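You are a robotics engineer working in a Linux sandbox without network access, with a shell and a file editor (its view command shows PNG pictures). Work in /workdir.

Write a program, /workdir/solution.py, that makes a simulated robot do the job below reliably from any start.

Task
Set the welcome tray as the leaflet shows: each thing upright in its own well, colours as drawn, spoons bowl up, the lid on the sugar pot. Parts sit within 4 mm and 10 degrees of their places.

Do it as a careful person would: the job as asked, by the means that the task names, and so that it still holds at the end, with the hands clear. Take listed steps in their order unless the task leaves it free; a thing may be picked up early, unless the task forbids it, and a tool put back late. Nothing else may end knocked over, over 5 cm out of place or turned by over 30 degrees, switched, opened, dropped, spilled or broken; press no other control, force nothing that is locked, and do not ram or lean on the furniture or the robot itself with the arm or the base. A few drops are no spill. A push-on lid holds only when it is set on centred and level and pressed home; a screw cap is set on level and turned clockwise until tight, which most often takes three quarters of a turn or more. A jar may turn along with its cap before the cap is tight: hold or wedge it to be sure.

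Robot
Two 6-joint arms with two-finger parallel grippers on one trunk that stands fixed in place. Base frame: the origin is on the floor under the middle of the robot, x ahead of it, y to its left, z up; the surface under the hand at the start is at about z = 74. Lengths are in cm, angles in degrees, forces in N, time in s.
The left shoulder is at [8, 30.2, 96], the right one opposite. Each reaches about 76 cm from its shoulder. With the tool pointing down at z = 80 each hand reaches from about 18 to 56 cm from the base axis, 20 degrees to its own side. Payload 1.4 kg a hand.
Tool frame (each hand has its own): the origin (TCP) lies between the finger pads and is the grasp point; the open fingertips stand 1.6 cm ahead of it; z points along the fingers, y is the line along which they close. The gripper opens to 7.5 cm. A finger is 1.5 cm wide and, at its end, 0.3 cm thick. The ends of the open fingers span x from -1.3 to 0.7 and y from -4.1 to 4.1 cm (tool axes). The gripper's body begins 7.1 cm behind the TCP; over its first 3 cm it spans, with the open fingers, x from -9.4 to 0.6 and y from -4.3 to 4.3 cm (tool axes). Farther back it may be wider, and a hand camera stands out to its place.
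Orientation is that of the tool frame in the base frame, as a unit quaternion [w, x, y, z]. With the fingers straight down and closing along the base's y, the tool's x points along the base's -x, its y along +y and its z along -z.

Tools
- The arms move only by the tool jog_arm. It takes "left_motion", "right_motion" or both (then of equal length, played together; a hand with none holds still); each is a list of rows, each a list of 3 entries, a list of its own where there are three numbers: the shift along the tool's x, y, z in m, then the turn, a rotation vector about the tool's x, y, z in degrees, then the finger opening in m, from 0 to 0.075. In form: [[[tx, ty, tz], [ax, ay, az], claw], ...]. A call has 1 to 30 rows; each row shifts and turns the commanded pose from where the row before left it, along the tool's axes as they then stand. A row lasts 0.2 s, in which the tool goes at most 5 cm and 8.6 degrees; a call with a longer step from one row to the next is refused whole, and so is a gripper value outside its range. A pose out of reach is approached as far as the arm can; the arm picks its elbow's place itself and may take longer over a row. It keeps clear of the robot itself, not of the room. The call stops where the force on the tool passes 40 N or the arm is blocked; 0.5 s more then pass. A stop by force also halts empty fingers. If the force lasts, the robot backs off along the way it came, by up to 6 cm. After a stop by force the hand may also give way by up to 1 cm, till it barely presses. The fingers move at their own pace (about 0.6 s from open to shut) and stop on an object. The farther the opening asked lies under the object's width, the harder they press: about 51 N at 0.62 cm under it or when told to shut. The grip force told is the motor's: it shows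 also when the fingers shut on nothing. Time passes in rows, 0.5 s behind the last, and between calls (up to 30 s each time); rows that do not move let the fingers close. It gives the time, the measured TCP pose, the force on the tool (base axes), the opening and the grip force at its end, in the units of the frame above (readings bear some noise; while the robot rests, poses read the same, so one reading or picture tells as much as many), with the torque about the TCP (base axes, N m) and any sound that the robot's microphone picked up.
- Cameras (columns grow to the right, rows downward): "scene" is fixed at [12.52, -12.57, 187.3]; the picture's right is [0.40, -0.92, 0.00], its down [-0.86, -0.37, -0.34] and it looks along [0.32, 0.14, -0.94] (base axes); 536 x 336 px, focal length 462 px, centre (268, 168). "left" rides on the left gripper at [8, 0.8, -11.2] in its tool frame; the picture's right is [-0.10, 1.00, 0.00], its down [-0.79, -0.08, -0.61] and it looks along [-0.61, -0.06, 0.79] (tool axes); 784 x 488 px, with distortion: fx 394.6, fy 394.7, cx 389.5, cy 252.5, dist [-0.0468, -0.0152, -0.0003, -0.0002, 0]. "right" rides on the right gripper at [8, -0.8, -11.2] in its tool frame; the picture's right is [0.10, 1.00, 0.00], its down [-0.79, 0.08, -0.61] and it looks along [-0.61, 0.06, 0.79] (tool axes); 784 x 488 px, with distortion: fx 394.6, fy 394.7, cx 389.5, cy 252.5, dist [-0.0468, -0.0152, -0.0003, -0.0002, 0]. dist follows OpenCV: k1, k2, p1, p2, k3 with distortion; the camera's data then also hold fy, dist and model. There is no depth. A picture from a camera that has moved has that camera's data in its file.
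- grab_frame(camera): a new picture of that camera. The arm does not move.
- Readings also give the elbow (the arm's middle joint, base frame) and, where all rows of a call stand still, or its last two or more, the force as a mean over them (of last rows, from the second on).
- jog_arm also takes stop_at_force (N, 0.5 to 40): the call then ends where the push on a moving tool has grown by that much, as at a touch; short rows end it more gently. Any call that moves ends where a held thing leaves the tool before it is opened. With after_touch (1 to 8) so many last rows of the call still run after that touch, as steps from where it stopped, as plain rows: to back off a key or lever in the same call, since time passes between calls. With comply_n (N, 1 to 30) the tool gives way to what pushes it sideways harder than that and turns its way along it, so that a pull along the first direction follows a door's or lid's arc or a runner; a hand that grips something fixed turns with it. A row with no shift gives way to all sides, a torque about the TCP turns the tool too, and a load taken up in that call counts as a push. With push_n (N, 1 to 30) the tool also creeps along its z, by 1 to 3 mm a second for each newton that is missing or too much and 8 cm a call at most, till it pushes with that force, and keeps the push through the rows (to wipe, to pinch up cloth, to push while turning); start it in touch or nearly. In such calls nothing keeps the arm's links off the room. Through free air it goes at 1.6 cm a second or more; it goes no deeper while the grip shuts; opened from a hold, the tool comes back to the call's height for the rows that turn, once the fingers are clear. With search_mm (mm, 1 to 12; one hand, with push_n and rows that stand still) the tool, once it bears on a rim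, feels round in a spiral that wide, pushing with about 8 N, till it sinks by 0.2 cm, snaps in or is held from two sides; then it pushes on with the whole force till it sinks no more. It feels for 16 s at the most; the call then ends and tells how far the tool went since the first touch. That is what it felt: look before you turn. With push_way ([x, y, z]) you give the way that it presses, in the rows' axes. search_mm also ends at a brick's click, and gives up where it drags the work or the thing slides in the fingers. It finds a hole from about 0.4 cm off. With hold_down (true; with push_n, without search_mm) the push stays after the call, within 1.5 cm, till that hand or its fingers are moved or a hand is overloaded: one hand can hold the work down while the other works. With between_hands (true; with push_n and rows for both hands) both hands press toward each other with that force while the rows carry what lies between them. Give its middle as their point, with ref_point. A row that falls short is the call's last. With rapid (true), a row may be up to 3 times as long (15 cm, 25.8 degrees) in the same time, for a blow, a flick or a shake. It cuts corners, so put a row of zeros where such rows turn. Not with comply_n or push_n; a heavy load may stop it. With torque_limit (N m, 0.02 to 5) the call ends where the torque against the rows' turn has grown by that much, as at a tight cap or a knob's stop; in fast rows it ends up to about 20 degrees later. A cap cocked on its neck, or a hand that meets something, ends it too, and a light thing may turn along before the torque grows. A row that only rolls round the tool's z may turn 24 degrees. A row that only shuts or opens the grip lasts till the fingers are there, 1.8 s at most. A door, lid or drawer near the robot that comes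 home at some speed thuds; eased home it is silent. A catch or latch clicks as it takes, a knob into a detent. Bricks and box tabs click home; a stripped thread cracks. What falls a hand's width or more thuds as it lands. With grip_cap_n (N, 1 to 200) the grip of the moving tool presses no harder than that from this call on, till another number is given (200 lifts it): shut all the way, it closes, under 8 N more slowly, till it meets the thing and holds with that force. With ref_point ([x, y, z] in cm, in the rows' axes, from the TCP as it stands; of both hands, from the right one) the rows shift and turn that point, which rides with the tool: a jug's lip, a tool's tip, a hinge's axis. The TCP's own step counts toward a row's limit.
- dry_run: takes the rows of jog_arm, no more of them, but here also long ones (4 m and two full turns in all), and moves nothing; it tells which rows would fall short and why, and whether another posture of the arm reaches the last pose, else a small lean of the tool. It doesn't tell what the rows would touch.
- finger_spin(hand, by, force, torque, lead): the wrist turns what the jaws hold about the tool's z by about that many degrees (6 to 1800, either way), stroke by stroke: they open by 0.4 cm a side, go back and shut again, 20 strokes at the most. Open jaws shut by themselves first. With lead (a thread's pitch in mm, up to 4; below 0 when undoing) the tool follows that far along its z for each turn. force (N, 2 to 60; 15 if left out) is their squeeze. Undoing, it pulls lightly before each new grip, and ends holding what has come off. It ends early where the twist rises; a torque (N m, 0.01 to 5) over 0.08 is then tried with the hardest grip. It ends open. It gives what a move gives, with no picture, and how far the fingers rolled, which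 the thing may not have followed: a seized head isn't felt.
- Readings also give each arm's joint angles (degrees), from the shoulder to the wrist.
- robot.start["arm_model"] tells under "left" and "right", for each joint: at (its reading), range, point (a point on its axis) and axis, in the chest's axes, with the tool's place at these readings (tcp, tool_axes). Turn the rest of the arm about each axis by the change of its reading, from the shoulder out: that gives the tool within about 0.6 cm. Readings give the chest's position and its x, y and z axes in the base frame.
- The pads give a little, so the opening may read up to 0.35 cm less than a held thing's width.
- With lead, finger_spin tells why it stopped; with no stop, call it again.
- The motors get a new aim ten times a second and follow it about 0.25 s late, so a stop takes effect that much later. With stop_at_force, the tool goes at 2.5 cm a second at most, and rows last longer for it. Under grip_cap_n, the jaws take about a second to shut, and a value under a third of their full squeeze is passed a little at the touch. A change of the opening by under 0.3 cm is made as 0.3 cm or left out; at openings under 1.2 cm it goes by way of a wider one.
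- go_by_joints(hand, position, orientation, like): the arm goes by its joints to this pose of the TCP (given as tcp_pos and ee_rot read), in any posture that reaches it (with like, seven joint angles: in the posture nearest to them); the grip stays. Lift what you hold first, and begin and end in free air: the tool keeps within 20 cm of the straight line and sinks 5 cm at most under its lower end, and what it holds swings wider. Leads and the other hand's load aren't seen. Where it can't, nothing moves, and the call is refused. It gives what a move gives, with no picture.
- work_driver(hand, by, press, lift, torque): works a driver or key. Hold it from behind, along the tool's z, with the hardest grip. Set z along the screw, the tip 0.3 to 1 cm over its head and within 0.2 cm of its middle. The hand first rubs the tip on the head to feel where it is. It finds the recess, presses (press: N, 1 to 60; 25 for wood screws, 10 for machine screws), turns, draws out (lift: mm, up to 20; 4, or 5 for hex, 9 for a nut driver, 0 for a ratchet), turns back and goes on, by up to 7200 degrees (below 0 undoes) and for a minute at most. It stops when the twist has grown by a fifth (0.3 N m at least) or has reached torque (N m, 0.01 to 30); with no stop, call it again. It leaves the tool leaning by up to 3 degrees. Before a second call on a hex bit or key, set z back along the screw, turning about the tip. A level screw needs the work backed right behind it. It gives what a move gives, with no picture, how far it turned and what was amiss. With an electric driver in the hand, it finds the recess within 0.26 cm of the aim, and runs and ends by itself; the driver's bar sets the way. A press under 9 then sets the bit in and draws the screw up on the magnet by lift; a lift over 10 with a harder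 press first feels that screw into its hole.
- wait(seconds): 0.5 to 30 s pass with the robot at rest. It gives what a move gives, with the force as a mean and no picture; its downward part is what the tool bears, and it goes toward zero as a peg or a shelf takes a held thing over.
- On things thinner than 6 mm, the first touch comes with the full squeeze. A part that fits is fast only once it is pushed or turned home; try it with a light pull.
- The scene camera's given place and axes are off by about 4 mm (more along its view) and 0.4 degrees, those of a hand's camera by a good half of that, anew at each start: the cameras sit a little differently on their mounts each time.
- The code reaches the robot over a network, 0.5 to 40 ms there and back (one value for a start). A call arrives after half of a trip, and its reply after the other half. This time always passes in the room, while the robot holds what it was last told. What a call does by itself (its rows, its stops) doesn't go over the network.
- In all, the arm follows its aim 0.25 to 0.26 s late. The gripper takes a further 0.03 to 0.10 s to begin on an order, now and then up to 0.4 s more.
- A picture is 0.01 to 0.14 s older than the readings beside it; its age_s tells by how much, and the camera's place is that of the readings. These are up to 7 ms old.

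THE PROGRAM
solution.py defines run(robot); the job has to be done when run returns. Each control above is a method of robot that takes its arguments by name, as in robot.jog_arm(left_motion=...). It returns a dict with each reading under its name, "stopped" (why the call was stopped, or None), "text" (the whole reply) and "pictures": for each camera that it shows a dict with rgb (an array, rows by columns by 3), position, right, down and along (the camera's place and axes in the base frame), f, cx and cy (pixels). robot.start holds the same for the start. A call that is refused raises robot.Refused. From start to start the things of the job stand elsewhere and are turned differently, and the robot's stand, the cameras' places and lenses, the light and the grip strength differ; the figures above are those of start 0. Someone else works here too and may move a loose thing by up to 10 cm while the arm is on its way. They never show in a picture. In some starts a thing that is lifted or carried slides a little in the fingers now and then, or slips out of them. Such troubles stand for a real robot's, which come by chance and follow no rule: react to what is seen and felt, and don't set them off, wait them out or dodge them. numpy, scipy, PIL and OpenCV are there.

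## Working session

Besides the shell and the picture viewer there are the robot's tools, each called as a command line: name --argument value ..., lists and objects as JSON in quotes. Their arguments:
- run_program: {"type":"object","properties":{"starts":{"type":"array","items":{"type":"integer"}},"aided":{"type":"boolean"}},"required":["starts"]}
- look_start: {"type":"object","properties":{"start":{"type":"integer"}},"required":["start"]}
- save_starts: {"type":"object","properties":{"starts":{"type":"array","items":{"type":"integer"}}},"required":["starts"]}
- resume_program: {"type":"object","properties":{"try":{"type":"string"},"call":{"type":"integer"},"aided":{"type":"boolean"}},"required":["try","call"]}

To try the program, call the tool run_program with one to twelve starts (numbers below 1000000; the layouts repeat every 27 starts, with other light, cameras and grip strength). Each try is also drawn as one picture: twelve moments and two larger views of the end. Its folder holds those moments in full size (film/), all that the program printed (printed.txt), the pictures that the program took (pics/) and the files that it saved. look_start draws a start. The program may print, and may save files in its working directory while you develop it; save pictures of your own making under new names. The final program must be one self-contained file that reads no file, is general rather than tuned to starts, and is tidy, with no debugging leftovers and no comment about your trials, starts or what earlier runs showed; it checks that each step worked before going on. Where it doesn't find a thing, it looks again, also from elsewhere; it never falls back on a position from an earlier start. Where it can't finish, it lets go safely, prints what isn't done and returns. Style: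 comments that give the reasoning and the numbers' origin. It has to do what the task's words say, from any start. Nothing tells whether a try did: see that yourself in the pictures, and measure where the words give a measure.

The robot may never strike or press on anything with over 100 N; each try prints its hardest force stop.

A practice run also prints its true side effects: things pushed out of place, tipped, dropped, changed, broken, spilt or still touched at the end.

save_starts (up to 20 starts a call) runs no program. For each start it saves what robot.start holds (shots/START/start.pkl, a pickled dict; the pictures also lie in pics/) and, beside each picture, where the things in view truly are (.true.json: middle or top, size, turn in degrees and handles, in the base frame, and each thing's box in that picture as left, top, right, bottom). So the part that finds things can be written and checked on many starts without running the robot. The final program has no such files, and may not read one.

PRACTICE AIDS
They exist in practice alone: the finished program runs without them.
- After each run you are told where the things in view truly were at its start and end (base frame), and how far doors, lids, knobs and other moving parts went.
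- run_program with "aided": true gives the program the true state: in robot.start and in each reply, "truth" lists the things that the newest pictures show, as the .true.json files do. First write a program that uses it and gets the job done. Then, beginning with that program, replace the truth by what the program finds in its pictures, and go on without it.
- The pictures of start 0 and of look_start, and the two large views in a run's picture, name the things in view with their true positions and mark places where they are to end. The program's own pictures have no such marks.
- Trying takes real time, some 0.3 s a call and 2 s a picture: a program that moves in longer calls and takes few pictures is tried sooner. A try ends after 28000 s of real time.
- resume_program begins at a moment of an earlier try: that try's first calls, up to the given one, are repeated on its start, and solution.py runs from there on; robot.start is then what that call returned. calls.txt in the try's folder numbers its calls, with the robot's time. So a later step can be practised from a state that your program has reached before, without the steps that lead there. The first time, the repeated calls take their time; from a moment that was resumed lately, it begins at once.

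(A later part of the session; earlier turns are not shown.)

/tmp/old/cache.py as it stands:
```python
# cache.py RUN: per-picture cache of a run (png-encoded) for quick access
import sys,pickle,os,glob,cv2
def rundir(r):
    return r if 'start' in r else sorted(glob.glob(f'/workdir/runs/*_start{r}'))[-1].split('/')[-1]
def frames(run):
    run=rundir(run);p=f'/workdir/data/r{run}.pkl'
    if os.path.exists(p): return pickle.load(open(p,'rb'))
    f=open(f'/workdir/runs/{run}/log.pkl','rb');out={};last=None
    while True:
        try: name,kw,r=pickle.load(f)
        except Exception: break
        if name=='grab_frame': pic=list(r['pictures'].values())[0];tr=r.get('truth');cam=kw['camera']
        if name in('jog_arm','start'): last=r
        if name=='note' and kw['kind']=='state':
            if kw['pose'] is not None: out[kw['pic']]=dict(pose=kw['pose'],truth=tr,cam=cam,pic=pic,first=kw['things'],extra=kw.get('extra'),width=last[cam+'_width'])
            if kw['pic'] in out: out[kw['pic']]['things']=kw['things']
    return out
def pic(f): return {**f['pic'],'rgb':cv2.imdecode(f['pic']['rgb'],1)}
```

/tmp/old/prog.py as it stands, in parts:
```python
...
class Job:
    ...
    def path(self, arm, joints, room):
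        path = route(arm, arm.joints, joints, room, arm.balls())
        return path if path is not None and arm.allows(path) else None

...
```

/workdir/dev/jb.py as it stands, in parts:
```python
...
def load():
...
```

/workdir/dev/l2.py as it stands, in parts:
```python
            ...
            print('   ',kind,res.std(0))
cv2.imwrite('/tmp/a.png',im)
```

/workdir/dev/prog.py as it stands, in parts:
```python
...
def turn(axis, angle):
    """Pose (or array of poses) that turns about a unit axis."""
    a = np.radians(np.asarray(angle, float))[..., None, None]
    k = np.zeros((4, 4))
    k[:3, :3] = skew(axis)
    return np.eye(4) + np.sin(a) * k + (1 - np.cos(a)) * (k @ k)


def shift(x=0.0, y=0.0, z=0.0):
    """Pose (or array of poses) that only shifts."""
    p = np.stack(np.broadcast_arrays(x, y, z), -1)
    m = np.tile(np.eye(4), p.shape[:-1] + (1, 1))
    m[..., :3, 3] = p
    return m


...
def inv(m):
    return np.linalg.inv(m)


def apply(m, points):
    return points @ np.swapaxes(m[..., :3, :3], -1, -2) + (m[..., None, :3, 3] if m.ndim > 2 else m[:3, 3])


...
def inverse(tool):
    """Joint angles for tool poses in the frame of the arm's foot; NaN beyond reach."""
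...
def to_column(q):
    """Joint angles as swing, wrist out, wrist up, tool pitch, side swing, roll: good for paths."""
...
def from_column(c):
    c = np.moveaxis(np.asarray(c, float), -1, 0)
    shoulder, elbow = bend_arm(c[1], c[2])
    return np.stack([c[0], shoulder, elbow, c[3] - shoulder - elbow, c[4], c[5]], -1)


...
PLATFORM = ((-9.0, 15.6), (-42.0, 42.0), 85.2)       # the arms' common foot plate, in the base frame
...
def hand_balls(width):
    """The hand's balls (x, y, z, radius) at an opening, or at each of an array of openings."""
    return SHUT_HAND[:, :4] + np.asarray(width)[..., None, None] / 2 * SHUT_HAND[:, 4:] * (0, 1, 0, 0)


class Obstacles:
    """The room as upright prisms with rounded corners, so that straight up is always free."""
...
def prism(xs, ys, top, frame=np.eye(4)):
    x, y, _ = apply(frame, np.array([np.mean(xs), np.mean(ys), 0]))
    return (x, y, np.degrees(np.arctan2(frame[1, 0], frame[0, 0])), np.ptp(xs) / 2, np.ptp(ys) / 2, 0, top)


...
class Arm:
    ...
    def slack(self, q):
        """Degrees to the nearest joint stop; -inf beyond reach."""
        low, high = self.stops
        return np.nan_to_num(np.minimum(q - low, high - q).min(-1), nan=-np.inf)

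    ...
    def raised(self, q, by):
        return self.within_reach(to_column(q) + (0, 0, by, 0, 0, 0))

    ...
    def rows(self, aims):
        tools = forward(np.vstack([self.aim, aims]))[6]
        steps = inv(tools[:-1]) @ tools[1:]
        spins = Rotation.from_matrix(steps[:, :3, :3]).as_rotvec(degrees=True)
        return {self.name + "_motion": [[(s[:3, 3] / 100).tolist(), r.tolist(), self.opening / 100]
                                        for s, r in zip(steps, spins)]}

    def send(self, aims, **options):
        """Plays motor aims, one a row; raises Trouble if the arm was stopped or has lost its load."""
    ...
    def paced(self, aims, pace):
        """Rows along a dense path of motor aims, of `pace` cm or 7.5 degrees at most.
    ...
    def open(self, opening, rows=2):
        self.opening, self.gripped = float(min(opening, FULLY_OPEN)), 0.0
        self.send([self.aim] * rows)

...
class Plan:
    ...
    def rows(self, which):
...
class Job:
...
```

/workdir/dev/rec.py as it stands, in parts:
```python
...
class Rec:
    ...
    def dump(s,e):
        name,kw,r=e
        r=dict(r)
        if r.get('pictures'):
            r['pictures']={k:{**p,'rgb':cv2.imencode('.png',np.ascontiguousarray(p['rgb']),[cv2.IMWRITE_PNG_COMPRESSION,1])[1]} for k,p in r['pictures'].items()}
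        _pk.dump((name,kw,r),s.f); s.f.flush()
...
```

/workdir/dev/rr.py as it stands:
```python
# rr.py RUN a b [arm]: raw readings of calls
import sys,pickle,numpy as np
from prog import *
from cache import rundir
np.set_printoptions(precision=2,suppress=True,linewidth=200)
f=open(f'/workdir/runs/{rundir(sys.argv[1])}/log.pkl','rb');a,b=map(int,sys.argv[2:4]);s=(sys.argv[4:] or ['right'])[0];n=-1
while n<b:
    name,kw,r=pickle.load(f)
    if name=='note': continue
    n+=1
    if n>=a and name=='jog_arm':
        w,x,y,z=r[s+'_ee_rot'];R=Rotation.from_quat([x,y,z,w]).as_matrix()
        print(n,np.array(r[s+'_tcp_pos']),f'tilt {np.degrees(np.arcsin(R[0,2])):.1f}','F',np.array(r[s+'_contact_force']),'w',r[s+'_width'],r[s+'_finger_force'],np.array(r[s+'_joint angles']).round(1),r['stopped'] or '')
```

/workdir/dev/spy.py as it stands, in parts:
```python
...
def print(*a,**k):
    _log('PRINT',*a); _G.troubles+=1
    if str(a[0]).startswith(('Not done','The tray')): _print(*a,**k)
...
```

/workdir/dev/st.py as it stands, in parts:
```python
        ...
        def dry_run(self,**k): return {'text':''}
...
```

```bash
cd /workdir/dev; sed -n 630,715p ../runs/038_start18/log.txt | cut -c1-200; python rr.py 18 779 812 right
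```

```text
 748    glide [ 0.66 -0.18 -0.62] miss [-0.03  0.05  0.12] 0.4 
 749    glide [ 0.03 -0.05 -2.62] miss [-0.1  -0.01 -0.22] 0.2 
 750    glide [ 0.1   0.01 -0.58] miss [ 0.11 -0.02  0.19] 0.2 
 751    glide [-0.11  0.02 -0.19] miss [ 0.26 -0.01  0.31] 0.7 
 752    glide [-0.26  0.01 -0.31] miss [-0.22 -0.02 -0.38] 0.7 
 753    glide [0.22 0.02 0.38] miss [ 0.21 -0.02  0.4 ] 0.4 
 754   shut (40.0,) 2.02 40.8
 755    glide [0. 0. 3.] miss [-0.03 -0.03 -0.  ] 0.0 [  9.27 -22.8   78.6 ]
 758   REFUSED left [-66.    35.22 -12.12  41.65  -1.71  17.26] [-25.86  -1.63  89.93]
 760   witness dist 39 angle 33 slant 76 cpu 1.7
 760  PUT [ -0.55 -11.4   75.6 ] 1.8 lean 25 [ 8. 33.  2. 32. -4.  8.]
 761   pic 156 right 117/0.83 d0.03,0.05
 762   pic 157 left 330/0.85 d0.04,0.07
 762   load  s0.81 w2.02 dh [ 0.06  0.03  0.05 -0.33 -1.82  0.21] foot [ -0.7  -11.47  79.46] err[-0.1   0.01  0.  ] tilt 2/3
 763    glide [ 0.43  0.16 -1.05] miss [-0.02 -0.03 -0.06] 0.3 [ -0.55 -11.38  78.34]
 764    glide [ 0.02  0.03 -0.44] miss [ 0.   -0.04 -0.05] 0.1 [ -0.56 -11.44  77.85]
 765    glide [-0.    0.04 -0.2 ] miss [-0.06 -0.03  0.03] 0.1 [ -0.62 -11.43  77.68]
 766    glide [ 0.06  0.03 -0.78] miss [ 0.03 -0.02  0.09] 0.1 [ -0.51 -11.41  76.99]
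 767    glide [-0.03  0.02 -0.5 ] miss [ 0.08 -0.02 -0.06] 0.2 [ -0.48 -11.42  76.43]
 768    glide [-0.08  0.02 -1.  ] miss [ 0.03 -0.05  0.22] 0.1 [ -0.52 -11.44  75.65]
 769    glide [-0.03  0.05 -0.5 ] miss [ 0.17 -0.04  0.51] 0.5 [ -0.3  -11.43  75.67]
 770   pic 158 right 100/0.79 d0.02,0.05
 771   pic 159 left 323/0.84 d0.01,0.01
 771   load  s0.83 w2.02 dh [ 0.07  0.02 -0.08 -0.26  0.42  0.1 ] foot [ -0.44 -11.37  75.72] err[ 0.01  0.03 -0.03] tilt 0/1
 771  DOWN True [0.11 0.03 0.12]
 774    glide [-0.    0.03  3.  ] miss [-0.   -0.09 -0.31] 0.2 
 776   pic 160 right 97/0.73 d0.04,0.07
 777   pic 161 left 333/0.85 d0.01,0.01
 777   confirm spoon True spoon 1 c-0.12 s0.72 d0.11 [ -0.42 -11.43  80.97] err[-0.07  0.1  -0.03] tilt 1/1
 779 ===== spoon 2 cpu 139
 781 PICK spoon right [  9.22 -27.47  80.94] lean 25 w2.1 site [0. 0. 9.] [-11.  58. -40.  49.   4. -10.]
 784   pic 162 right 12/0.48 d0.01,0.01 20/0.74 d0.13,0.18 22/0.81 d0.28,0.04
 784   confirm spoon True spoon 4 c0.18 s0.84 d0.13 [  9.34 -27.52  80.96] err[0.09 0.01 0.06] tilt 1/2
 787   pic 163 right 4/0.17 d0.02,0.03 12/0.50 d0.04,0.07 21/0.72 d0.43,0.05
 787   confirm spoon True spoon 4 c0.19 s0.66 d0.14 [  9.47 -27.56  80.91] err[ 0.22 -0.03  0.01] tilt 2/2
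 787 PRINT spoon 2: the spoon needs another grip
 789 PICK spoon right [  9.47 -27.56  80.91] lean 34 w2.1 site [0. 0. 9.] [-11.  49. -21.  29.   5.  -9.]
 792   pic 164 right 0/0.00 d0.00,0.00 0/0.00 d0.00,0.00 0/0.00 d0.00,0.00
 792   confirm spoon True spoon 4 c0.07 s0.68 d0.56 [  8.91 -27.53  80.92] err[-0.34  0.    0.02] tilt 4/2
 795   pic 165 right 0/0.00 d0.00,0.00 5/0.36 d0.05,0.07 8/0.47 d2.23,1.00
 795   confirm spoon True spoon 4 c0.12 s0.59 d0.10 [  8.95 -27.53  81.01] err[-0.3   0.    0.11] tilt 3/2
 796    glide [ 0.3  -0.08 -0.23] miss [-0.24  0.04 -0.28] 0.6 
 797    glide [ 0.24 -0.04 -2.12] miss [-0.07 -0.06 -0.04] 0.5 
 798    glide [ 0.07  0.06 -0.76] miss [ 0.08 -0.02  0.08] 0.2 
 799    glide [-0.08  0.02 -0.08] miss [-0.06 -0.04 -0.15] 0.3 
 800   shut (40.0,) 2.05 38.3
 801    glide [0. 0. 3.] miss [-0.15 -0.02 -2.75] 0.8 [  8.99 -27.54  75.9 ]
 803 PRINT the right arm fell short
 804 PRINT spoon 2: the right arm fell short
 805    glide [ 0.  0. -1.] miss [0.   0.02 0.93] 0.2 [ -4.95 -21.85  76.54]
 807 PRINT the right arm fell short
 807 SEARCH ['spoon']
 810   pic 166 right 3/0.02 d0.00,0.00 5/0.03 d0.00,0.01 15/0.08 d3.74,1.85
 813   pic 167 right 2/0.02 d0.00,0.00 2/0.02 d0.01,0.01 11/0.08 d3.29,0.40
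 816   pic 168 right 40/0.11 d0.01,0.03 49/0.14 d0.03,0.15 66/0.19 d1.24,1.13
 819   pic 169 right 38/0.09 d0.01,0.03 54/0.13 d0.04,0.12 69/0.16 d3.47,1.83
 819   confirm teal capsule False  c-0.37 s0.24 d0.13  err[ 7.98 -8.57  0.  ] tilt 0/0
 819   confirm cup False  c-0.44 s0.19 d0.35  err[10.25  4.27  0.13] tilt 25/0
 819   confirm cup False  c-0.77 s0.00 d0.04  err[11.22 -9.55  0.04] tilt 0/0
 822   pic 170 right 28/0.07 d0.01,0.02 34/0.09 d0.05,0.09 83/0.21 d4.69,2.51
 825   pic 171 right 39/0.11 d0.01,0.01 43/0.12 d0.09,0.17 73/0.22 d4.50,2.46
 828   pic 172 right 16/0.07 d0.00,0.00 22/0.10 d0.04,0.06 51/0.17 d4.13,2.18
 831   pic 173 right 2/0.01 d0.00,0.01 4/0.03 d0.01,0.03 17/0.10 d2.65,1.01
 835   pic 174 right 48/0.14 d0.01,0.01 53/0.16 d0.06,0.15 66/0.19 d1.92,0.07
 838   pic 175 right 19/0.09 d0.01,0.01 25/0.12 d0.09,0.13 47/0.17 d4.52,2.96
 841   pic 176 right 0/0.00 d0.00,0.00 0/0.00 d0.00,0.00 0/0.00 d0.00,0.00
 844   pic 177 right 0/0.00 d0.00,0.00 0/0.00 d0.00,0.00 0/0.00 d0.00,0.00
 847   pic 178 right 42/0.12 d0.01,0.03 41/0.12 d0.03,0.09 57/0.16 d1.57,0.72
 852   pic 179 left 10/0.06 d0.01,0.02 15/0.09 d0.03,0.05 28/0.12 d4.46,2.10
 855   pic 180 left 3/0.04 d0.00,0.00 3/0.04 d0.00,0.01 6/0.09 d2.51,0.04
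 858   pic 181 left 71/0.13 d0.01,0.02 88/0.15 d0.04,0.10 109/0.19 d2.77,2.25
 861   pic 182 left 51/0.12 d0.01,0.01 67/0.16 d0.09,0.20 82/0.19 d2.79,1.90
 864   pic 183 left 0/0.00 d0.00,0.00 1/0.02 d0.01,0.02 3/0.07 d1.95,0.20
 867   pic 184 left 0/0.00 d0.00,0.00 0/0.00 d0.00,0.00 2/0.05 d4.93,2.30
 870   pic 185 left 2/0.03 d0.00,0.00 3/0.04 d0.00,0.00 10/0.13 d2.35,1.60
 873   pic 186 left 47/0.11 d0.01,0.02 61/0.15 d0.09,0.22 82/0.20 d2.47,1.66
 876   pic 187 left 33/0.11 d0.01,0.03 44/0.14 d0.04,0.10 57/0.18 d3.29,1.08
 876   confirm teal capsule False  c-0.89 s0.00 d0.00  err[ 3.6  -7.53  0.  ] tilt 0/0
 876   confirm gold capsule False  c-0.77 s0.00 d0.01  err[ 4.   -9.05 -0.01] tilt 0/0
 876   confirm gold capsule False  c-0.53 s0.02 d0.34  err[3.75 4.18 0.  ] tilt 0/0
 876   confirm spoon True  c0.81 s0.32 d0.11  err[-1.94 -3.2  -5.55] tilt 90/2
 876 SEARCHED, missing ['cup', 'cup']
 876 PRINT spoon 2: nothing found that can be moved there
 876 SEARCH ['spoon', 'cup', 'cup']
 882   pic 188 right 39/0.10 d0.01,0.01 44/0.11 d0.03,0.09 70/0.18 d3.02,1.77
 885   pic 189 right 6/0.05 d0.00,0.01 6/0.05 d0.02,0.06 20/0.14 d1.50,1.72
779 [ 52.88 -23.9   91.55] tilt 26.0 F [-0.6 -0.4  0.2] w 3.73 0.1 [ 8.  31.4  0.  80.3 42.6 94.2  9.6] 
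783 [ 60.96 -40.04  92.12] tilt 27.7 F [-7.9  1.5 -2.4] w 4.13 0.0 [-10.7  55.5   0.   38.   58.9  86.9  -7.2] 
786 [ 61.66 -40.36  89.8 ] tilt 26.8 F [ 7.3 -1.3  2. ] w 4.13 0.0 [-10.9  59.6   0.   35.3  58.4  86.8  -7.7] 
791 [ 62.47 -40.7   93.19] tilt 37.9 F [ 6.4 -2.6  1.9] w 4.13 0.2 [-11.6  46.    0.   56.5  39.7  85.1  -7. ] 
794 [ 61.   -40.52  89.42] tilt 42.2 F [1.4 0.2 1.2] w 4.13 0.0 [-12.2  39.5   0.   78.4  20.4  83.5  -7.6] 
796 [ 61.03 -40.58  88.87] tilt 41.7 F [-2.9  0.7 -1. ] w 4.13 0.0 [-12.6  40.4   0.   77.8  20.7  81.9  -8.5] 
797 [ 61.2  -40.69  86.7 ] tilt 41.7 F [ 0.  -0.2  0.5] w 4.13 0.2 [-12.6  42.3   0.   79.8  16.8  82.3  -8.6] 
798 [ 61.36 -40.63  86.03] tilt 42.1 F [-0.5  0.5  2.1] w 4.13 0.0 [-12.5  42.9   0.   80.5  15.1  82.3  -8.5] 
799 [ 61.21 -40.66  85.8 ] tilt 41.9 F [ 1.5 -0.6 -0.1] w 4.13 0.1 [-12.6  42.8   0.   81.2  14.5  82.3  -8.5] 
800 [ 61.19 -40.61  85.77] tilt 42.2 F [ 2.4 -1.1  0.6] w 2.05 38.3 [-12.6  42.7   0.   81.5  14.2  82.   -8.7] 
801 [ 61.05 -40.62  86.02] tilt 41.5 F [  3.7  -0.6 -10.9] w 2.05 38.5 [-12.5  42.6   0.   80.7  15.8  82.4  -8.8] 
803 [ 51.07 -33.72  86.11] tilt 34.5 F [ 14.5 -10.6 -13.5] w 2.05 38.1 [ -1.   24.1   0.  108.3  12.2 101.2   3.3] 
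804 [ 49.17 -33.31  86.33] tilt 29.4 F [  5.3 -10.1 -19.6] w 2.05 38.0 [ -1.   23.3   0.  106.6  20.   99.6   3.1] 
805 [ 49.17 -33.27  86.26] tilt 29.5 F [  4.3 -11.3 -12.5] w 2.05 38.1 [ -0.9  23.2   0.  106.9  19.7  99.7   3. ] 
806 [ 51.06 -28.52  89.59] tilt 36.2 F [-4.7  1.  -2.4] w 3.24 0.1 [  2.5  19.9   0.  105.3  18.7  92.6   3.6] 
807 [ 52.19 -24.15  96.96] tilt 44.0 F [ 0.4  0.7 -0.3] w 3.24 0.0 [  5.   12.9   0.  101.7  20.3  85.1   4.7] 
809 [ 46.27 -28.63  98.69] tilt 12.1 F [-2.  -0.8 -0.1] w 7.48 0.1 [ 16.9  28.3   0.   74.5  71.7 116.3 -50.1] 
812 [ 51.6  -27.18  94.04] tilt 9.6 F [-0.5 -1.   0.2] w 7.48 0.1 [ 19.8  42.6   0.   66.9  71.9 123.3 -81.7] 
```

```bash
cd /workdir/dev; cat why.py; cat st.py; cat pl2.py; cat res.sh; cat xr.py; sed -n 1,200p ../src/10_geometry.py | sed -n 95,200p
```

```text
from pl import *
import st
np.set_printoptions(precision=2,suppress=True,linewidth=200)
def why(J,th,step,arms=(0,1)):
    print(th.name,th.centre,'base',apply(inv(J.base),th.centre),'axis',th.pose[:3,2],'x',th.pose[:3,0])
    room=J.room(th);G=GRIPS[th.name]
    poses=equivalents(th.kind,th.pose)
    us=np.array([usable_grips(th.name,tuple((p[2,:3]*25).round()+0.0)) for p in poses])
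    pi,gi=np.nonzero(us);tools=poses[pi]@G['tool'][gi];op=G['span'][gi]+TAKE
    for a in [J.arms[k] for k in arms]:
        q=a.solve(tools);sl=a.slack(q);gap=room.clearance(tools,hand_balls(op));_,c=rate(a,tools,op,room,np.ones(len(tools)))
        print(a.name,'usable',len(pi),'slack ok',(sl>1.5).sum(),'gap ok',(gap>.17).sum(),'both',np.isfinite(c).sum())
        for k in np.argsort(-np.minimum(sl/10,gap))[:6]:
            b=hand_balls(op[k]);d=room.distance(apply(tools[k],b[:,:3]))-b[:,3]
            print('   ',q[k].round(),f'slack {sl[k]:.1f} gap {gap[k]:.2f} c {c[k]:.1f} ball',b[d.argmin()],apply(tools[k],b[d.argmin(),:3]),'toolz',tools[k][:3,2],'lean',angle_between(-G['tool'][gi[k]][:3,2],Z).round(),G['width'][gi[k]])
    p=Plan(th,[SEATS[step][0]],step,J.arms,room,[]);print('cost',p.cost,'places',len(p.to_go),'finite',np.isfinite(p.to_go).sum())
if __name__=='__main__':
    J=job_for(7);play(J,STEPS[:STEPS.index('teal capsule 2')]);why(J,[t for t in J.things if t.name=='teal capsule' and not t.seat][0],'teal capsule 2',[1])
    J=job_for(17);play(J,STEPS[:STEPS.index('red jam')]);why(J,[t for t in J.things if t.name=='red jam'][0],'red jam',[1])
# offline restore of a saved job
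import pickle,sys,numpy as np,cv2
sys.path.insert(0,'/workdir/dev')
import prog as P
np.set_printoptions(precision=2,suppress=True,linewidth=200)
def job(run,n):
    s=pickle.load(open(f'/workdir/runs/{run}/log.pkl','rb'))[2]
    s['pictures']={k:{**v,'rgb':cv2.imdecode(v['rgb'],1)} for k,v in s['pictures'].items()}
    class R:
        start=s; Refused=KeyError
        def dry_run(self,**k): return {'text':''}
    J=P.Job(R()); S=pickle.load(open(f'/workdir/runs/{run}/job_{n}.pk','rb'))
    J.base,J.rng,J.last_seen=S['base'],S['rng'],S['last']
    J.things=[P.Thing(n,p,s) for n,p,s,d in S['things']]
    for a,(c,f,l) in zip(J.arms,S['arms']):
        a.calibration.__dict__.update(c); a.__dict__.update(f); a.lens.__dict__.update(l)
    return J
# offline planning test from saved jobs / found layouts
from pl import *
import st
for a in sys.argv[1:]:
    if ':' in a: r,n=a.split(':');J=st.job(r,n)
    else: J=job_for(int(a))
    t0=time.time();o=play(J,quiet=24);print(a,J.base[:2,3],f'{time.time()-t0:.0f}s',o,flush=True)
# res.sh RUN N [again] [budget]: build for resume
python build.py rec spy ${5:-xc}; echo "_RES='/workdir/runs/$1/job_$2.pk';_AGAIN=${3:-1};_CB=${4:-200}" >> ../solution.py
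# rack to rack, several times
exec(open('/workdir/dev/xc.py').read())
def _work(J):
    _restore(J,_RES)
    _G.maxtr=6; _G.budget=_G.R.n+_CB
    for k in range(_AGAIN):
        _log('===== again')
        try:
            if not J.advance('card 2',[]): break
        except Trouble as t:
            print(t); J.recover()
            if J.last_seen is not None: J.search()
    J.fulfil('card')
    raise _Abort()
Job.work=_work
    """All combinations of the given values, one row each."""
    return np.stack([a.ravel() for a in np.meshgrid(*axes, indexing="ij")], -1).astype(float)


class Solid:
    """A convex body, given by its corners."""

    def __init__(self, corners, colour=None):
        self.corners = np.asarray(corners, float)
        self.hull = ConvexHull(self.corners)
        self.planes = np.unique(self.hull.equations.round(5), axis=0)
        self.colour = colour

    def depth(self, points):
        """How far points lie inside; outside, it is no less than minus their distance."""
        return -(points @ self.planes[:, :3].T + self.planes[:, 3]).max(-1)

    def hides(self, pose, eye, points, grow=0.0):
        """Which points lie behind this body, seen from the eye."""
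        back = inv(pose)
        eye, rays = apply(back, eye), (points - eye) @ back[:3, :3].T
        slope = rays @ self.planes[:, :3].T
        room = grow - self.planes[:, :3] @ eye - self.planes[:, 3]
        with np.errstate(divide="ignore", invalid="ignore"):
            reach = room / slope
        enter = np.where(slope < 0, reach, 0).max(1)
        leave = np.where(slope >= 0, reach, 1).min(1)
        return (enter < leave) & (enter < 1)


def block(x, y, z, colour=None):
    return Solid(grid(x, y, z), colour)


def lathe(profile, colour=None):
    """A round body from (radius, height) pairs; 32 sides stay within 0.15 mm of a circle."""
    a = np.linspace(0, 2 * np.pi, 32, endpoint=False)
    return Solid(np.vstack([np.c_[r * np.cos(a), r * np.sin(a), np.full(32, z)] for r, z in profile]), colour)


# -------------------------------------------------------------------------------- kinematics
# Link lengths and ranges are those of robot.start["arm_model"].  The joints are counted here
# the same way for both arms: swing (to the left), shoulder, elbow, wrist pitch, wrist side
# swing (to the left) and roll; with all of them at zero the tool points straight ahead.

SIDE = {"left": 1, "right": -1}
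UPPER_ARM, FOREARM, ELBOW_OFFSET, WRIST, HAND, CRANK = 26.4, 24.5, 6.0, 7.4, 16.63, 4.4
REACH = UPPER_ARM + np.hypot(FOREARM, ELBOW_OFFSET)
# The elbow is kept 21 degrees from straight (which is at -76): there a few millimetres of
# reach make several degrees, also at the wrist, which therefore keeps 3 degrees from its stop.
JOINT_LOW = np.array([-125.0, -85, -55, -88, -85, -118])
JOINT_HIGH = np.array([125.0, 116, 84, 85, 85, 118])
TOOL_AT_ZERO = shift(HAND, 0, -CRANK) @ turn(Y, 90)


def forward(q):
    """Frames of the six joints and the tool, in the frame of the arm's foot."""
    q = np.moveaxis(np.asarray(q, float), -1, 0)
    frames = [turn(Z, q[0])]
    for offset, axis, angle in (((2, 0, 0), Y, q[1]), ((0, 0, UPPER_ARM), Y, q[2]),
                                ((FOREARM, 0, ELBOW_OFFSET), Y, q[3]), ((WRIST, 0, 0), Z, q[4]),
                                ((0, 0, 0), X, q[5])):
        frames.append(frames[-1] @ shift(*offset) @ turn(axis, angle))
    return frames + [frames[-1] @ TOOL_AT_ZERO]


def bend_arm(out, up):
    """Shoulder and elbow angles that bring the wrist so far out and up; NaN beyond reach."""
    lower = REACH - UPPER_ARM
    with np.errstate(invalid="ignore"):
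        bend = np.arccos((out ** 2 + up ** 2 - UPPER_ARM ** 2 - lower ** 2) / (2 * UPPER_ARM * lower))
    shoulder = np.arctan2(out, up) - np.arctan2(lower * np.sin(bend), UPPER_ARM + lower * np.cos(bend))
    return np.degrees(shoulder), np.degrees(bend + np.arctan2(ELBOW_OFFSET, FOREARM)) - 90


def inverse(tool):
    """Joint angles for tool poses in the frame of the arm's foot; NaN beyond reach."""
    x, z = tool[..., :3, 0], tool[..., :3, 2]
    w = tool[..., :3, 3] - HAND * z - CRANK * x
    swing = np.arctan2(w[..., 1], w[..., 0])
    out = np.stack([np.cos(swing), np.sin(swing), 0 * swing], -1)
    pitch = np.arctan2(-z[..., 2], (z * out).sum(-1))
    side = np.arcsin(np.clip((z * np.cross(Z, out)).sum(-1), -1, 1))
    shoulder, elbow = bend_arm((w * out).sum(-1) - 2 - WRIST * np.cos(pitch), w[..., 2] + WRIST * np.sin(pitch))
    unrolled = -np.sin(pitch)[..., None] * out - np.cos(pitch)[..., None] * Z
    roll = np.arctan2((x * np.cross(z, unrolled)).sum(-1), (x * unrolled).sum(-1))
    swing, pitch, side, roll = np.degrees([swing, pitch, side, roll])
    return np.stack([swing, shoulder, elbow, pitch - shoulder - elbow, side, roll], -1)


def to_column(q):
    """Joint angles as swing, wrist out, wrist up, tool pitch, side swing, roll: good for paths."""
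    q = np.moveaxis(np.asarray(q, float), -1, 0)
    a, b = np.radians(q[1]), np.radians(q[1] + q[2])
    out = UPPER_ARM * np.sin(a) + FOREARM * np.cos(b) + ELBOW_OFFSET * np.sin(b)
    up = UPPER_ARM * np.cos(a) - FOREARM * np.sin(b) + ELBOW_OFFSET * np.cos(b)
    return np.stack([q[0], out, up, q[1] + q[2] + q[3], q[4], q[5]], -1)


def from_column(c):
    c = np.moveaxis(np.asarray(c, float), -1, 0)
    shoulder, elbow = bend_arm(c[1], c[2])
    return np.stack([c[0], shoulder, elbow, c[3] - shoulder - elbow, c[4], c[5]], -1)
```

```bash
cd /workdir/dev; grep -n "teal capsule 2" -A14 ../runs/038_start7/log.txt | cut -c1-180 | head -40; ls ../runs/038_start7/*.pk; cat ../src/25_kinds.py
```

```text
650: 759 ===== teal capsule 2 cpu 152
651- 760   REFUSED left [ -6.18   8.35  65.15  22.95  -1.96 -16.23] [-25.65  34.54  76.89]
652- 761   REFUSED left [-19.18  14.64  59.56  29.     9.72 -29.65] [-25.61  34.26  76.85]
653- 762   REFUSED left [  8.63   8.85  67.3   20.18 -15.25  -1.5 ] [-25.7   34.82  76.85]
654- 763   REFUSED left [ -3.09  24.15  52.17  34.87  -4.94 -12.33] [-25.36  34.59  76.87]
655- 764   REFUSED left [-13.12  28.21  47.84  39.84   4.78 -25.55] [-25.32  34.31  76.83]
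656- 765   REFUSED left [  7.74  24.86  53.66  33.13 -15.44   1.73] [-25.42  34.88  76.83]
657: 765 PRINT teal capsule 2: nothing found that can be moved there
658- 765 SEARCH ['teal capsule']
659- 768   pic 169 left 159/0.74 d0.04,0.13
660- 771   pic 170 left 116/0.71 d0.02,0.08
661- 774   pic 171 left 228/0.74 d0.03,0.09
662- 777   pic 172 left 29/0.69 d0.02,0.04
663- 777   confirm cup True  c0.23 s1.00 d0.21  err[-0.04 -0.14  0.  ] tilt 0/0
664- 777   RECONSIDERED teal capsule s0.50 c0.18 t84 h12 -> s0.69 c0.21 t84 h-169
665- 777 SEARCHED, missing []
666- 778   REFUSED left [ -4.97   8.    65.51  22.66  -2.89 -16.34] [-25.67  34.53  76.9 ]
667- 779   REFUSED left [-18.06  14.11  59.9   28.76   8.85 -29.77] [-25.61  34.25  76.87]
668- 780   REFUSED left [ -1.91  23.89  52.53  34.56  -5.89 -12.22] [-25.38  34.59  76.88]
669- 781   REFUSED left [  9.92   8.8   67.67  19.84 -16.2   -1.53] [-25.73  34.81  76.86]
670- 782   REFUSED left [-12.    27.78  48.19  39.53   3.86 -25.45] [-25.33  34.31  76.85]
671- 783   REFUSED left [  8.96  24.83  54.    32.82 -16.39   1.89] [-25.44  34.87  76.84]
672: 783 PRINT teal capsule 2: nothing found that can be moved there
673- 783 SEARCH ['teal capsule']
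674- 786   pic 173 left 127/0.69 d0.05,0.12
675- 789   pic 174 left 216/0.83 d0.04,0.08
676- 792   pic 175 left 158/0.77 d0.03,0.07
677- 795   pic 176 left 85/0.57 d0.02,0.08
678- 795   confirm cup True  c0.31 s0.94 d0.12  err[-0.11 -0.01 -0.  ] tilt 0/0
679- 795   RECONSIDERED teal capsule s0.52 c0.59 t180 h58 -> s0.79 c0.56 t84 h-168
680- 795 SEARCHED, missing []
681- 796   REFUSED left [ -4.28   8.01  65.67  22.37  -3.47 -15.93] [-25.65  34.54  76.88]
682- 797   REFUSED left [-17.45  13.89  60.14  28.39   8.35 -29.37] [-25.59  34.26  76.86]
683- 798   REFUSED left [ -1.35  23.94  52.64  34.34  -6.4  -11.78] [-25.36  34.6   76.87]
684- 799   REFUSED left [ 10.62   9.11  67.7   19.63 -16.8   -1.07] [-25.71  34.82  76.84]
685- 800   REFUSED left [-11.47  27.65  48.37  39.23   3.4  -25.03] [-25.31  34.32  76.84]
686- 801   REFUSED left [  9.52  25.07  54.01  32.71 -16.9    2.36] [-25.42  34.88  76.82]
687: 801 PRINT teal capsule 2: nothing found that can be moved there
688- 801 ===== cup 1 cpu 195
689- 805 PICK cup right [-16.42  -8.1   78.1 ] lean 12 w5.7 site [0.  0.  4.4] [36.  9. 49. 21. -2. 15.]
../runs/038_start7/job_122.pk
../runs/038_start7/job_159.pk
../runs/038_start7/job_197.pk
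../runs/038_start7/job_233.pk
../runs/038_start7/job_271.pk
../runs/038_start7/job_319.pk
../runs/038_start7/job_377.pk
../runs/038_start7/job_417.pk
../runs/038_start7/job_454.pk
../runs/038_start7/job_491.pk
../runs/038_start7/job_529.pk
../runs/038_start7/job_564.pk
../runs/038_start7/job_601.pk
../runs/038_start7/job_637.pk
../runs/038_start7/job_674.pk
../runs/038_start7/job_711.pk
../runs/038_start7/job_759.pk
../runs/038_start7/job_801.pk
../runs/038_start7/job_838.pk
../runs/038_start7/job_86.pk
../runs/038_start7/job_885.pk
../runs/038_start7/job_943.pk


# --------------------------------------------------------------------------- the sorts of things

class Kind:
    """The shape and colours of one sort of thing.  Its origin is under its middle, x is its front."""

    def __init__(self, solids, marks=(), rests=(), symmetry=0, lines=()):
        """`marks` are (colour, test of points) pairs, `rests` the ways to lie beside standing upright.

        `symmetry` is how often it looks the same in a full turn about its z; 0 stands for round.
        `lines` are thin plates whose outlines show on its surface.
        """
        self.solids, self.rests, self.symmetry = solids, [np.eye(4), *rests], symmetry
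        self.hull = Solid(np.vstack([s.corners for s in solids]))
        self.height = self.hull.corners[:, 2].max()
        self.middle = np.array([0, 0, self.height / 2])
        self.stands = np.ptp(self.hull.corners[:, 0]) > 1          # a flatter thing falls over
        self.size = np.linalg.norm(self.hull.corners - self.middle, axis=1).max()
        self.outlined = [*solids, *lines]

        # Points on the surface, from a sequence that spreads any number of the first ones evenly.
        faces = np.vstack([s.corners[s.hull.simplices] for s in solids])
        owner = np.concatenate([np.full(len(s.hull.simplices), k) for k, s in enumerate(solids)])
        normals = np.vstack([s.hull.equations[:, :3] for s in solids])
        order = np.lexsort((np.arctan2(normals[:, 1], normals[:, 0]).round(2), normals[:, 2].round(1), owner))
        faces, owner, normals = faces[order], owner[order], normals[order]
        sides = faces[:, 1:] - faces[:, :1]
        area = np.cumsum(np.linalg.norm(np.cross(sides[:, 0], sides[:, 1]), axis=1)) / 2
        draws = (0.5 + np.arange(SKIN)[:, None] * np.array([0.618034, 0.414214, 0.732051])) % 1
        k, uv = np.searchsorted(area, draws[:, 0] * area[-1]), draws[:, 1:]
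        uv = np.where(uv.sum(1, keepdims=True) > 1, 1 - uv, uv)
        self.points = faces[k, 0] + (uv[..., None] * sides[k]).sum(1)
        self.areas = normals[k] * area[-1] / SKIN
        self.colours = np.array([COLOURS.index(s.colour) for s in solids])[owner[k]]
        for colour, test in marks:
            self.colours[test(*self.points.T)] = COLOURS.index(colour)
        self.bare = np.ones((len(SIGHTS), SKIN), bool)        # from which sides no other solid hides a point
        for (j, solid), (row, sight) in itertools.product(enumerate(solids * (len(solids) > 1)), zip(self.bare, SIGHTS)):
            row[owner[k] != j] &= ~solid.hides(np.eye(4), 100 * sight, self.points[owner[k] != j], 0.01)
        corners = self.hull.corners[self.hull.hull.vertices]
        self.bumpers = np.vstack([corners[::1 if len(corners) < 30 else 2], self.points[:120]])


SKIN = 1200
SIGHTS = np.array([turn(Z, 137.5 * k)[:3, :3] @ (np.sqrt(1 - z * z), 0, z) for k, z in enumerate(np.linspace(-1, 1, 200))])
ON_FACE, ON_SIDE, ON_HEAD = turn(Y, 90), turn(X, 90), turn(X, 180)


def carton(depth, width, height, colour, dot_z, dot_radius):
    """The white dot on both faces tells the top from the bottom."""
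    dot = ("white", lambda x, y, z: np.hypot(y, z - dot_z) < dot_radius)
    return Kind([block((-depth / 2, depth / 2), (-width / 2, width / 2), (0, height), colour)], [dot],
                [ON_FACE, ON_SIDE, ON_HEAD], 2)


def jar(colour):
    return Kind([lathe([(1.8, 0), (1.97, 0.2), (1.97, 3.3), (1.8, 3.5)], colour + " jam"),
                 lathe([(2.0, 3.5), (2.0, 4.3), (1.9, 4.4)], colour)], rests=[ON_FACE], lines=[rim(1.9, 4.4, colour)])


def capsule(colour):
    return Kind([lathe([(1.25, 0), (1.42, 0.17), (1.55, 2.88)], colour), lathe([(1.8, 2.88), (1.8, 3.0)], colour)],
                rests=[turn(Y, 84), ON_HEAD])


def rim(radius, height, colour):
    return lathe([(radius, height + 0.03), (radius, height + 0.04)], colour)


def oval(half_x, half_y, low, high, colour):
    a, b = np.radians(grid(np.arange(0, 360, 30), np.arange(-90, 91, 22.5))).T
    return Solid(np.c_[half_x * np.cos(b) * np.cos(a), half_y * np.cos(b) * np.sin(a),
                       (low + high + (high - low) * np.sin(b)) / 2], colour)


def slab(corners, thickness, colour):
    """A plate with these (x, z) corners."""
    return Solid([(x, side * thickness / 2, z) for x, z in corners for side in (1, -1)], colour)


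HANDLE = Kind([slab(corners, 0.55, "white") for corners in (
    [(2.85, 4.3), (2.85, 4.85), (4.4, 4.85), (4.4, 4.3)], [(4.4, 1.8), (4.4, 4.85), (4.95, 4.3), (4.95, 2.35)],
    [(2.85, 1.8), (2.85, 2.35), (4.4, 2.35), (4.4, 1.8)])])
KINDS = {
    **{colour + " tea": carton(2.2, 4.6, 6.4, colour, 4.95, 0.85) for colour in ("blue", "green", "yellow")},
    "shortbread": carton(1.6, 3.0, 7.6, "red", 6.35, 0.58),
    "milk": Kind([lathe([(1.9, 0), (2.1, 0.25), (2.1, 5.9), (1.8, 6.9), (1.3, 7.6)], "white"),
                  lathe([(1.42, 8.05), (1.42, 9.1), (1.35, 9.2)], "sky")], rests=[ON_FACE]),
    "card": Kind([block((-0.1, 0.1), (-4.5, 4.5), (0, 10.5), "paper")], rests=[ON_FACE], symmetry=1,
                 lines=[block((0.13 * side, 0.14 * side), (-4.1, 4.1), (0.4, 10.1), "paper") for side in (1, -1)]),
    **{colour + " jam": jar(colour) for colour in ("red", "orange", "purple")},
    "pot": Kind([lathe([(2.4, 0), (2.6, 0.2), (2.6, 3.9), (2.5, 4.0)], "celadon")],
                [("sugar", lambda x, y, z: (z > 3.9) & (np.hypot(x, y) < 2.2))], [ON_FACE], lines=[rim(2.2, 4.0, "celadon")]),
    "lid": Kind([lathe([(2.05, 0), (2.05, 0.7)], "celadon"), lathe([(2.6, 0.7), (2.6, 1.0), (0.7, 1.45)], "celadon"),
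                 lathe([(0.65, 1.45), (0.65, 2.55), (0.5, 2.7)], "celadon")], rests=[turn(Y, 140)]),
    "spoon": Kind([block((-0.1, 0.1), (-0.4, 0.4), (0, 7.6), "steel"), oval(0.25, 1.1, 7.3, 10.7, "steel")],
                  rests=[ON_FACE], symmetry=1),
    **{colour + " capsule": capsule(colour) for colour in ("gold", "teal")},
    "cup": Kind([lathe([(2.65, 0), (2.85, 0.25), (2.85, 5.7), (2.8, 5.8)], "white"), *HANDLE.solids],
                rests=[turn(X, 90) @ turn(Z, a) for a in (-35, 90, 215)] + [ON_HEAD], symmetry=1, lines=[rim(2.62, 5.8, "white")]),
}
```

```bash
cd /workdir/dev; cat > /tmp/t.py <<'E'
import pickle
f=open('/workdir/runs/038_start7/log.pkl','rb');n=-1
while n<765:
    name,kw,r=pickle.load(f)
    if name=='note': continue
    n+=1
    if n>=759 and name=='dry_run': print(n,r['text'][:600])
E
python /tmp/t.py; cat rec.py; cat build.py; python - <<'E'
import pickle
s=pickle.load(open('/workdir/runs/038_start7/log.pkl','rb'))[2]
print(s.keys()); print(s['arm_model']['left'])
E
```

```text
760 left hand would fall short: row 15, 16, 17 (row 15: the arm would meet the robot's body; short by 1.2 cm and 4.0 degrees; no clear posture reaches the last pose from here; it does with the tool turned by [-12.0, 9.0, 1.0] degrees about the base axes)
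761 left hand would fall short: row 19 (row 19: the arm would meet the robot's body; short by 1.3 cm and 0.0 degrees; another posture of the arm reaches the last pose)
762 left hand would fall short: row 15, 16, 17 (row 15: the arm would meet the robot's body; short by 1.4 cm and 4.0 degrees; no clear posture reaches the last pose from here; it does with the tool turned by [-12.0, 9.0, -1.0] degrees about the base axes)
763 left hand would fall short: row 18 (row 18: the arm would meet the robot's body; short by 0.5 cm and 2.0 degrees; another posture of the arm reaches the last pose)
764 left hand would fall short: row 19 (row 19: the arm would meet the robot's body; short by 0.9 cm and 1.0 degrees; another posture of the arm reaches the last pose)
765 left hand would fall short: row 17, 18 (row 17: the arm would meet the robot's body; short by 1.3 cm and 4.0 degrees; another posture of the arm reaches the last pose)
import pickle as _pk, time as _tm
class Rec:
    """dev: logs every call"""
    def __init__(s, robot):
        s.r=robot; s.start=robot.start; s.Refused=robot.Refused; s.f=open('log.pkl','wb'); s.n=0
        s.dump(('start',{},robot.start)); s.truth=robot.start.get('truth')
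    def dump(s,e):
        name,kw,r=e
        r=dict(r)
        if r.get('pictures'):
            r['pictures']={k:{**p,'rgb':cv2.imencode('.png',np.ascontiguousarray(p['rgb']),[cv2.IMWRITE_PNG_COMPRESSION,1])[1]} for k,p in r['pictures'].items()}
        _pk.dump((name,kw,r),s.f); s.f.flush()
    def note(s,name,**kw): s.dump(('note',dict(kind=name,**kw),{}))
    def __getattr__(s,name):
        f=getattr(s.r,name)
        def g(**kw):
            r=f(**kw); s.n+=1; s.dump((name,kw,r))
            if r.get('truth'): s.truth=r['truth']
            return r
        return g
import sys,glob
parts=sorted(glob.glob('/workdir/src/*.py'))
s=''.join(open(p).read() for p in parts)
open('/workdir/dev/prog.py','w').write(s)
for t in sys.argv[1:]: s+='\n\n'+open(f'/workdir/dev/{t}.py').read()
open('/workdir/solution.py','w').write(s)
dict_keys(['stopped', 'text', 't', 'left_tcp_pos', 'left_ee_rot', 'left_contact_force', 'left_moment', 'left_width', 'left_finger_force', 'left_joint angles', 'left_elbow', 'right_tcp_pos', 'right_ee_rot', 'right_contact_force', 'right_moment', 'right_width', 'right_finger_force', 'right_joint angles', 'right_elbow', 'chest position', 'chest axes', 'truth', 'pictures', 'arm_model'])
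{'at': [6.46, 8.15, 0.0, 92.28, 79.43, 89.72, 6.49], 'range': [[-148.0, 173.0], [-88.0, 118.0], [0.0, 0.0], [2.0, 175.0], [-88.0, 88.0], [2.0, 178.0], [-118.0, 118.0]], 'point': [[6.0, 30.0, -4.09], [7.99, 29.77, 0.0], [7.99, 29.77, 0.0], [11.71, 29.35, 26.13], [36.73, 26.52, 27.6], [40.67, 26.07, 20.21], [36.75, 26.5, 16.67]], 'axis': [[0.0, 0.0, -1.0], [0.1125, 0.9936, 0.0], [0.0, 0.0, 0.0], [0.1125, 0.9936, 0.0], [0.1125, 0.9936, 0.0], [0.9936, -0.1125, 0.0024], [-0.0018, 0.0051, 1.0]], 'slides': [False, False, False, False, False, False, False], 'tcp': [32.38, 26.43, 3.56], 'tool_axes': [[-1.0, -0.0004, -0.0018], [-0.0004, 1.0, -0.0051], [0.0018, -0.0051, -1.0]]}
```

View /workdir/runs/038_start7/film.png

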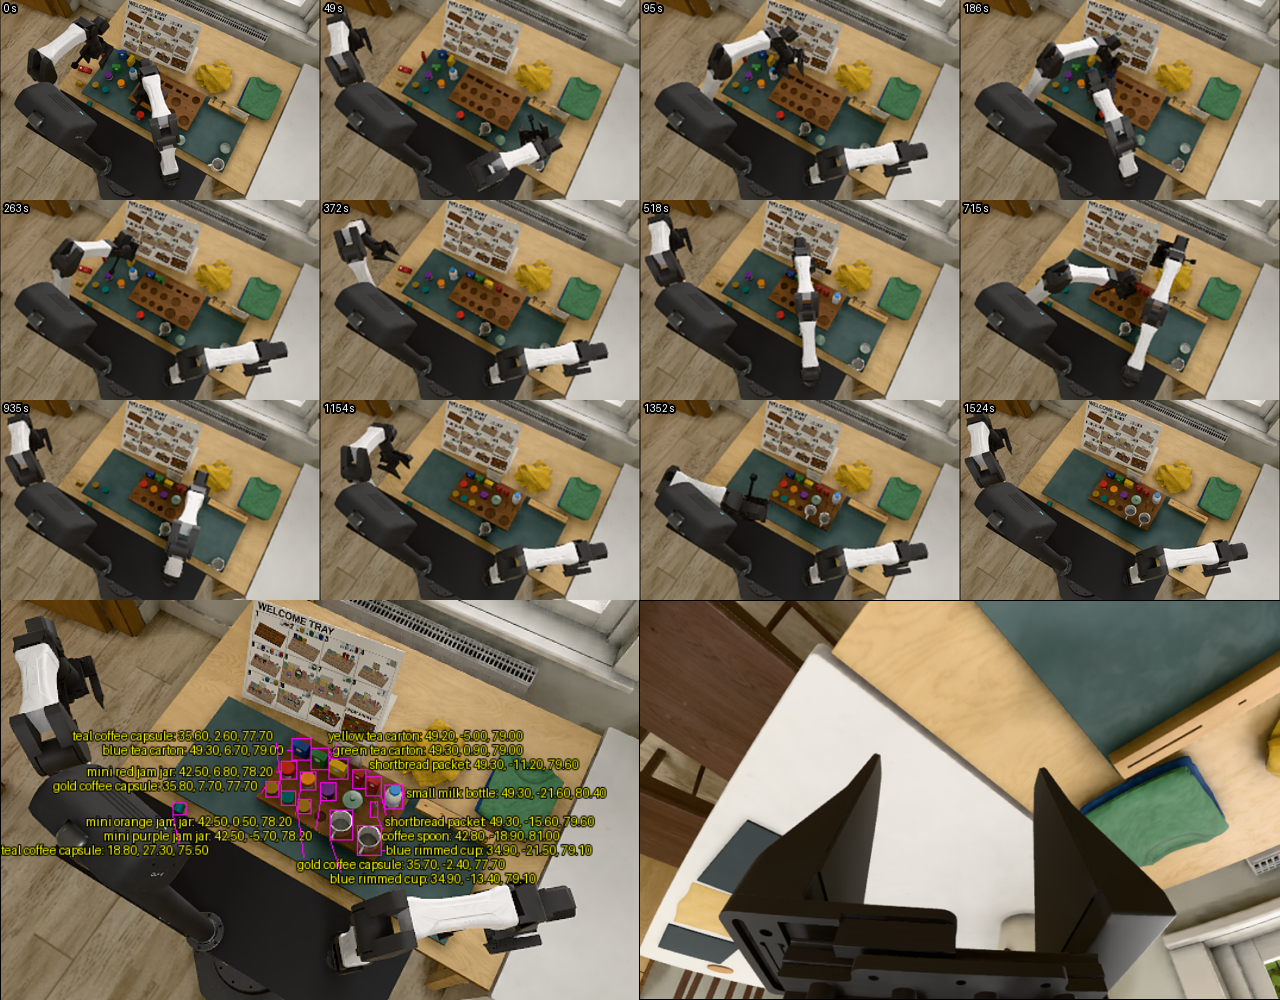

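```bash
cd /workdir/dev; cat > xd.py <<'E'
def run(robot):
    import pickle
    J=Job(robot); arm=J.arms[1]; rng=np.random.default_rng(1); out=[]
    q0=inverse(inv(arm.foot_in_base)@shift(30,24,88)@turn(Y,180))
    arm.opening=4.6
    arm.send(arm.paced(np.linspace(arm.read,q0,20),3.0))
    while len(out)<900:
        T=shift(*rng.uniform((16,5,75),(23,45,79)))@turn(Y,180+rng.uniform(-5,45))@turn(X,rng.uniform(-30,30))@turn(Z,rng.uniform(-100,100))
        q=inverse(inv(arm.foot_in_base)@T)
        if not arm.slack(q)>0: continue
        over=arm.raised(q,8); over2=from_column(to_column(q)+(0,8,8,0,0,0))
        if not arm.slack(over2)>0: continue
        try: t=robot.dry_run(**arm.rows(np.array([over2,q])))['text']
        except robot.Refused as e: t='REF'+str(e)
        out.append((T,q,t))
    pickle.dump(out,open('dry.pkl','wb'))
E
python build.py xd
```

```text
(no output)
```

run_program --starts '[7]'

```text
start 7: the program ran to its end; ended at 12 s after 901 calls; force stops 0; side effects: none; picture: runs/039_start7/film.png
truly, at the start (base frame, cm): blue tea carton middle [52.8, 27.4, 78.4], turned -59.0 degrees; green tea carton middle [43.6, 25.1, 78.4], turned -61.0 degrees; yellow tea carton middle [51.6, 20.8, 78.4], turned 179.0 degrees; shortbread packet middle [45.9, 35.4, 79.0], turned 34.0 degrees; shortbread packet middle [35.2, 42.1, 74.8], turned -169.0 degrees; small milk bottle middle [45.1, 15.2, 79.8], turned 38.0 degrees; mini red jam jar middle [26.9, -0.6, 77.4], turned -137.0 degrees; mini orange jam jar middle [37.2, 18.1, 77.4], turned -88.0 degrees; mini purple jam jar middle [37.6, 26.7, 77.4], turned -29.0 degrees; gold coffee capsule middle [29.6, 30.1, 76.7], turned 171.0 degrees; teal coffee capsule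 middle [18.8, 27.3, 75.5], turned -78.0 degrees; gold coffee capsule middle [26.2, 39.0, 75.6], turned 180.0 degrees; teal coffee capsule middle [30.0, 23.7, 76.7], turned 95.0 degrees; blue rimmed cup middle [25.8, -15.4, 78.1], turned 169.0 degrees; coffee spoon middle [52.4, -30.2, 80.9], turned -90.0 degrees; blue rimmed cup middle [23.4, -45.4, 78.1], turned 123.0 degrees
truly, at the end (base frame, cm): blue tea carton middle [52.8, 27.4, 78.4], turned -59.0 degrees; green tea carton middle [43.6, 25.1, 78.4], turned -61.0 degrees; yellow tea carton middle [51.6, 20.8, 78.4], turned 179.0 degrees; shortbread packet middle [45.9, 35.4, 79.0], turned 34.0 degrees; shortbread packet middle [35.2, 42.1, 74.8], turned -169.0 degrees; small milk bottle middle [45.1, 15.2, 79.8], turned 38.0 degrees; mini red jam jar middle [26.9, -0.6, 77.4], turned -137.0 degrees; mini orange jam jar middle [37.2, 18.1, 77.4], turned -88.0 degrees; mini purple jam jar middle [37.6, 26.7, 77.4], turned -29.0 degrees; gold coffee capsule middle [29.6, 30.1, 76.7], turned 171.0 degrees; teal coffee capsule middle [18.8, 27.3, 75.5], turned -78.0 degrees; gold coffee capsule middle [26.2, 39.0, 75.6], turned 180.0 degrees; teal coffee capsule middle [30.0, 23.7, 76.7], turned 95.0 degrees; blue rimmed cup middle [25.8, -15.4, 78.1], turned 169.0 degrees; coffee spoon middle [52.4, -30.2, 80.9], turned -90.0 degrees; blue rimmed cup middle [23.4, -45.4, 78.1], turned 123.0 degrees
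```

```bash
cd /workdir/dev; cat > /tmp/t.py <<'E'
import pickle,re,sys
sys.path.insert(0,'/workdir/dev')
from prog import *
import matplotlib; matplotlib.use('Agg')
import matplotlib.pyplot as plt
D=pickle.load(open('/workdir/runs/039_start7/dry.pkl','rb'))
T=np.array([d[0] for d in D]);q=np.array([d[1] for d in D]);t=[d[2] for d in D]
bad=np.array(['short' in x for x in t]);print(bad.mean(),sum(x.startswith('REF') for x in t))
import collections
print(collections.Counter(re.sub(r'[-\d.]+','#',x)[:110] for x in t).most_common(8))
cam=apply(T,np.array([8.3,0.8,-12]));rail=apply(T,np.array([-8.6,0,-7.5]))
fig,ax=plt.subplots(2,2,figsize=(14,11))
ax[0,0].scatter(cam[:,0],cam[:,2],c=np.where(bad,'r','g'),s=8);ax[0,0].set_title('cam x z')
ax[0,1].scatter(cam[:,1],cam[:,0],c=np.where(bad,'r','g'),s=8);ax[0,1].set_title('cam y x')
B=hand_balls(4.6);P=apply(T,B[:,:3])
o=Obstacles([prism(*PLATFORM[:2],PLATFORM[2])])
def d(P):
    dx=P[...,0]-15.6;dz=P[...,2]-85.2
    return np.hypot(np.maximum(dx,0),np.maximum(dz,0))+np.minimum(np.maximum(dx,dz),0)
gap=(d(P)-B[:,3]).min(1)
base=(np.hypot(P[...,0]-6,P[...,1]-30)-B[:,3]).min(1)
ax[1,0].scatter(gap,base,c=np.where(bad,'r','g'),s=8);ax[1,0].set_title('gap platform, gap to base axis')
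ax[1,1].scatter(d(cam),(d(P)-B[:,3])[:,:-2].min(1),c=np.where(bad,'r','g'),s=8);ax[1,1].set_title('cam platform; rest platform')
plt.savefig('/tmp/a.png',dpi=80)
E
python /tmp/t.py
```

```text
Traceback (most recent call last):
  File "/tmp/t.py", line 4, in <module>
    import matplotlib; matplotlib.use('Agg')
    ^^^^^^^^^^^^^^^^^
ModuleNotFoundError: No module named 'matplotlib'
```

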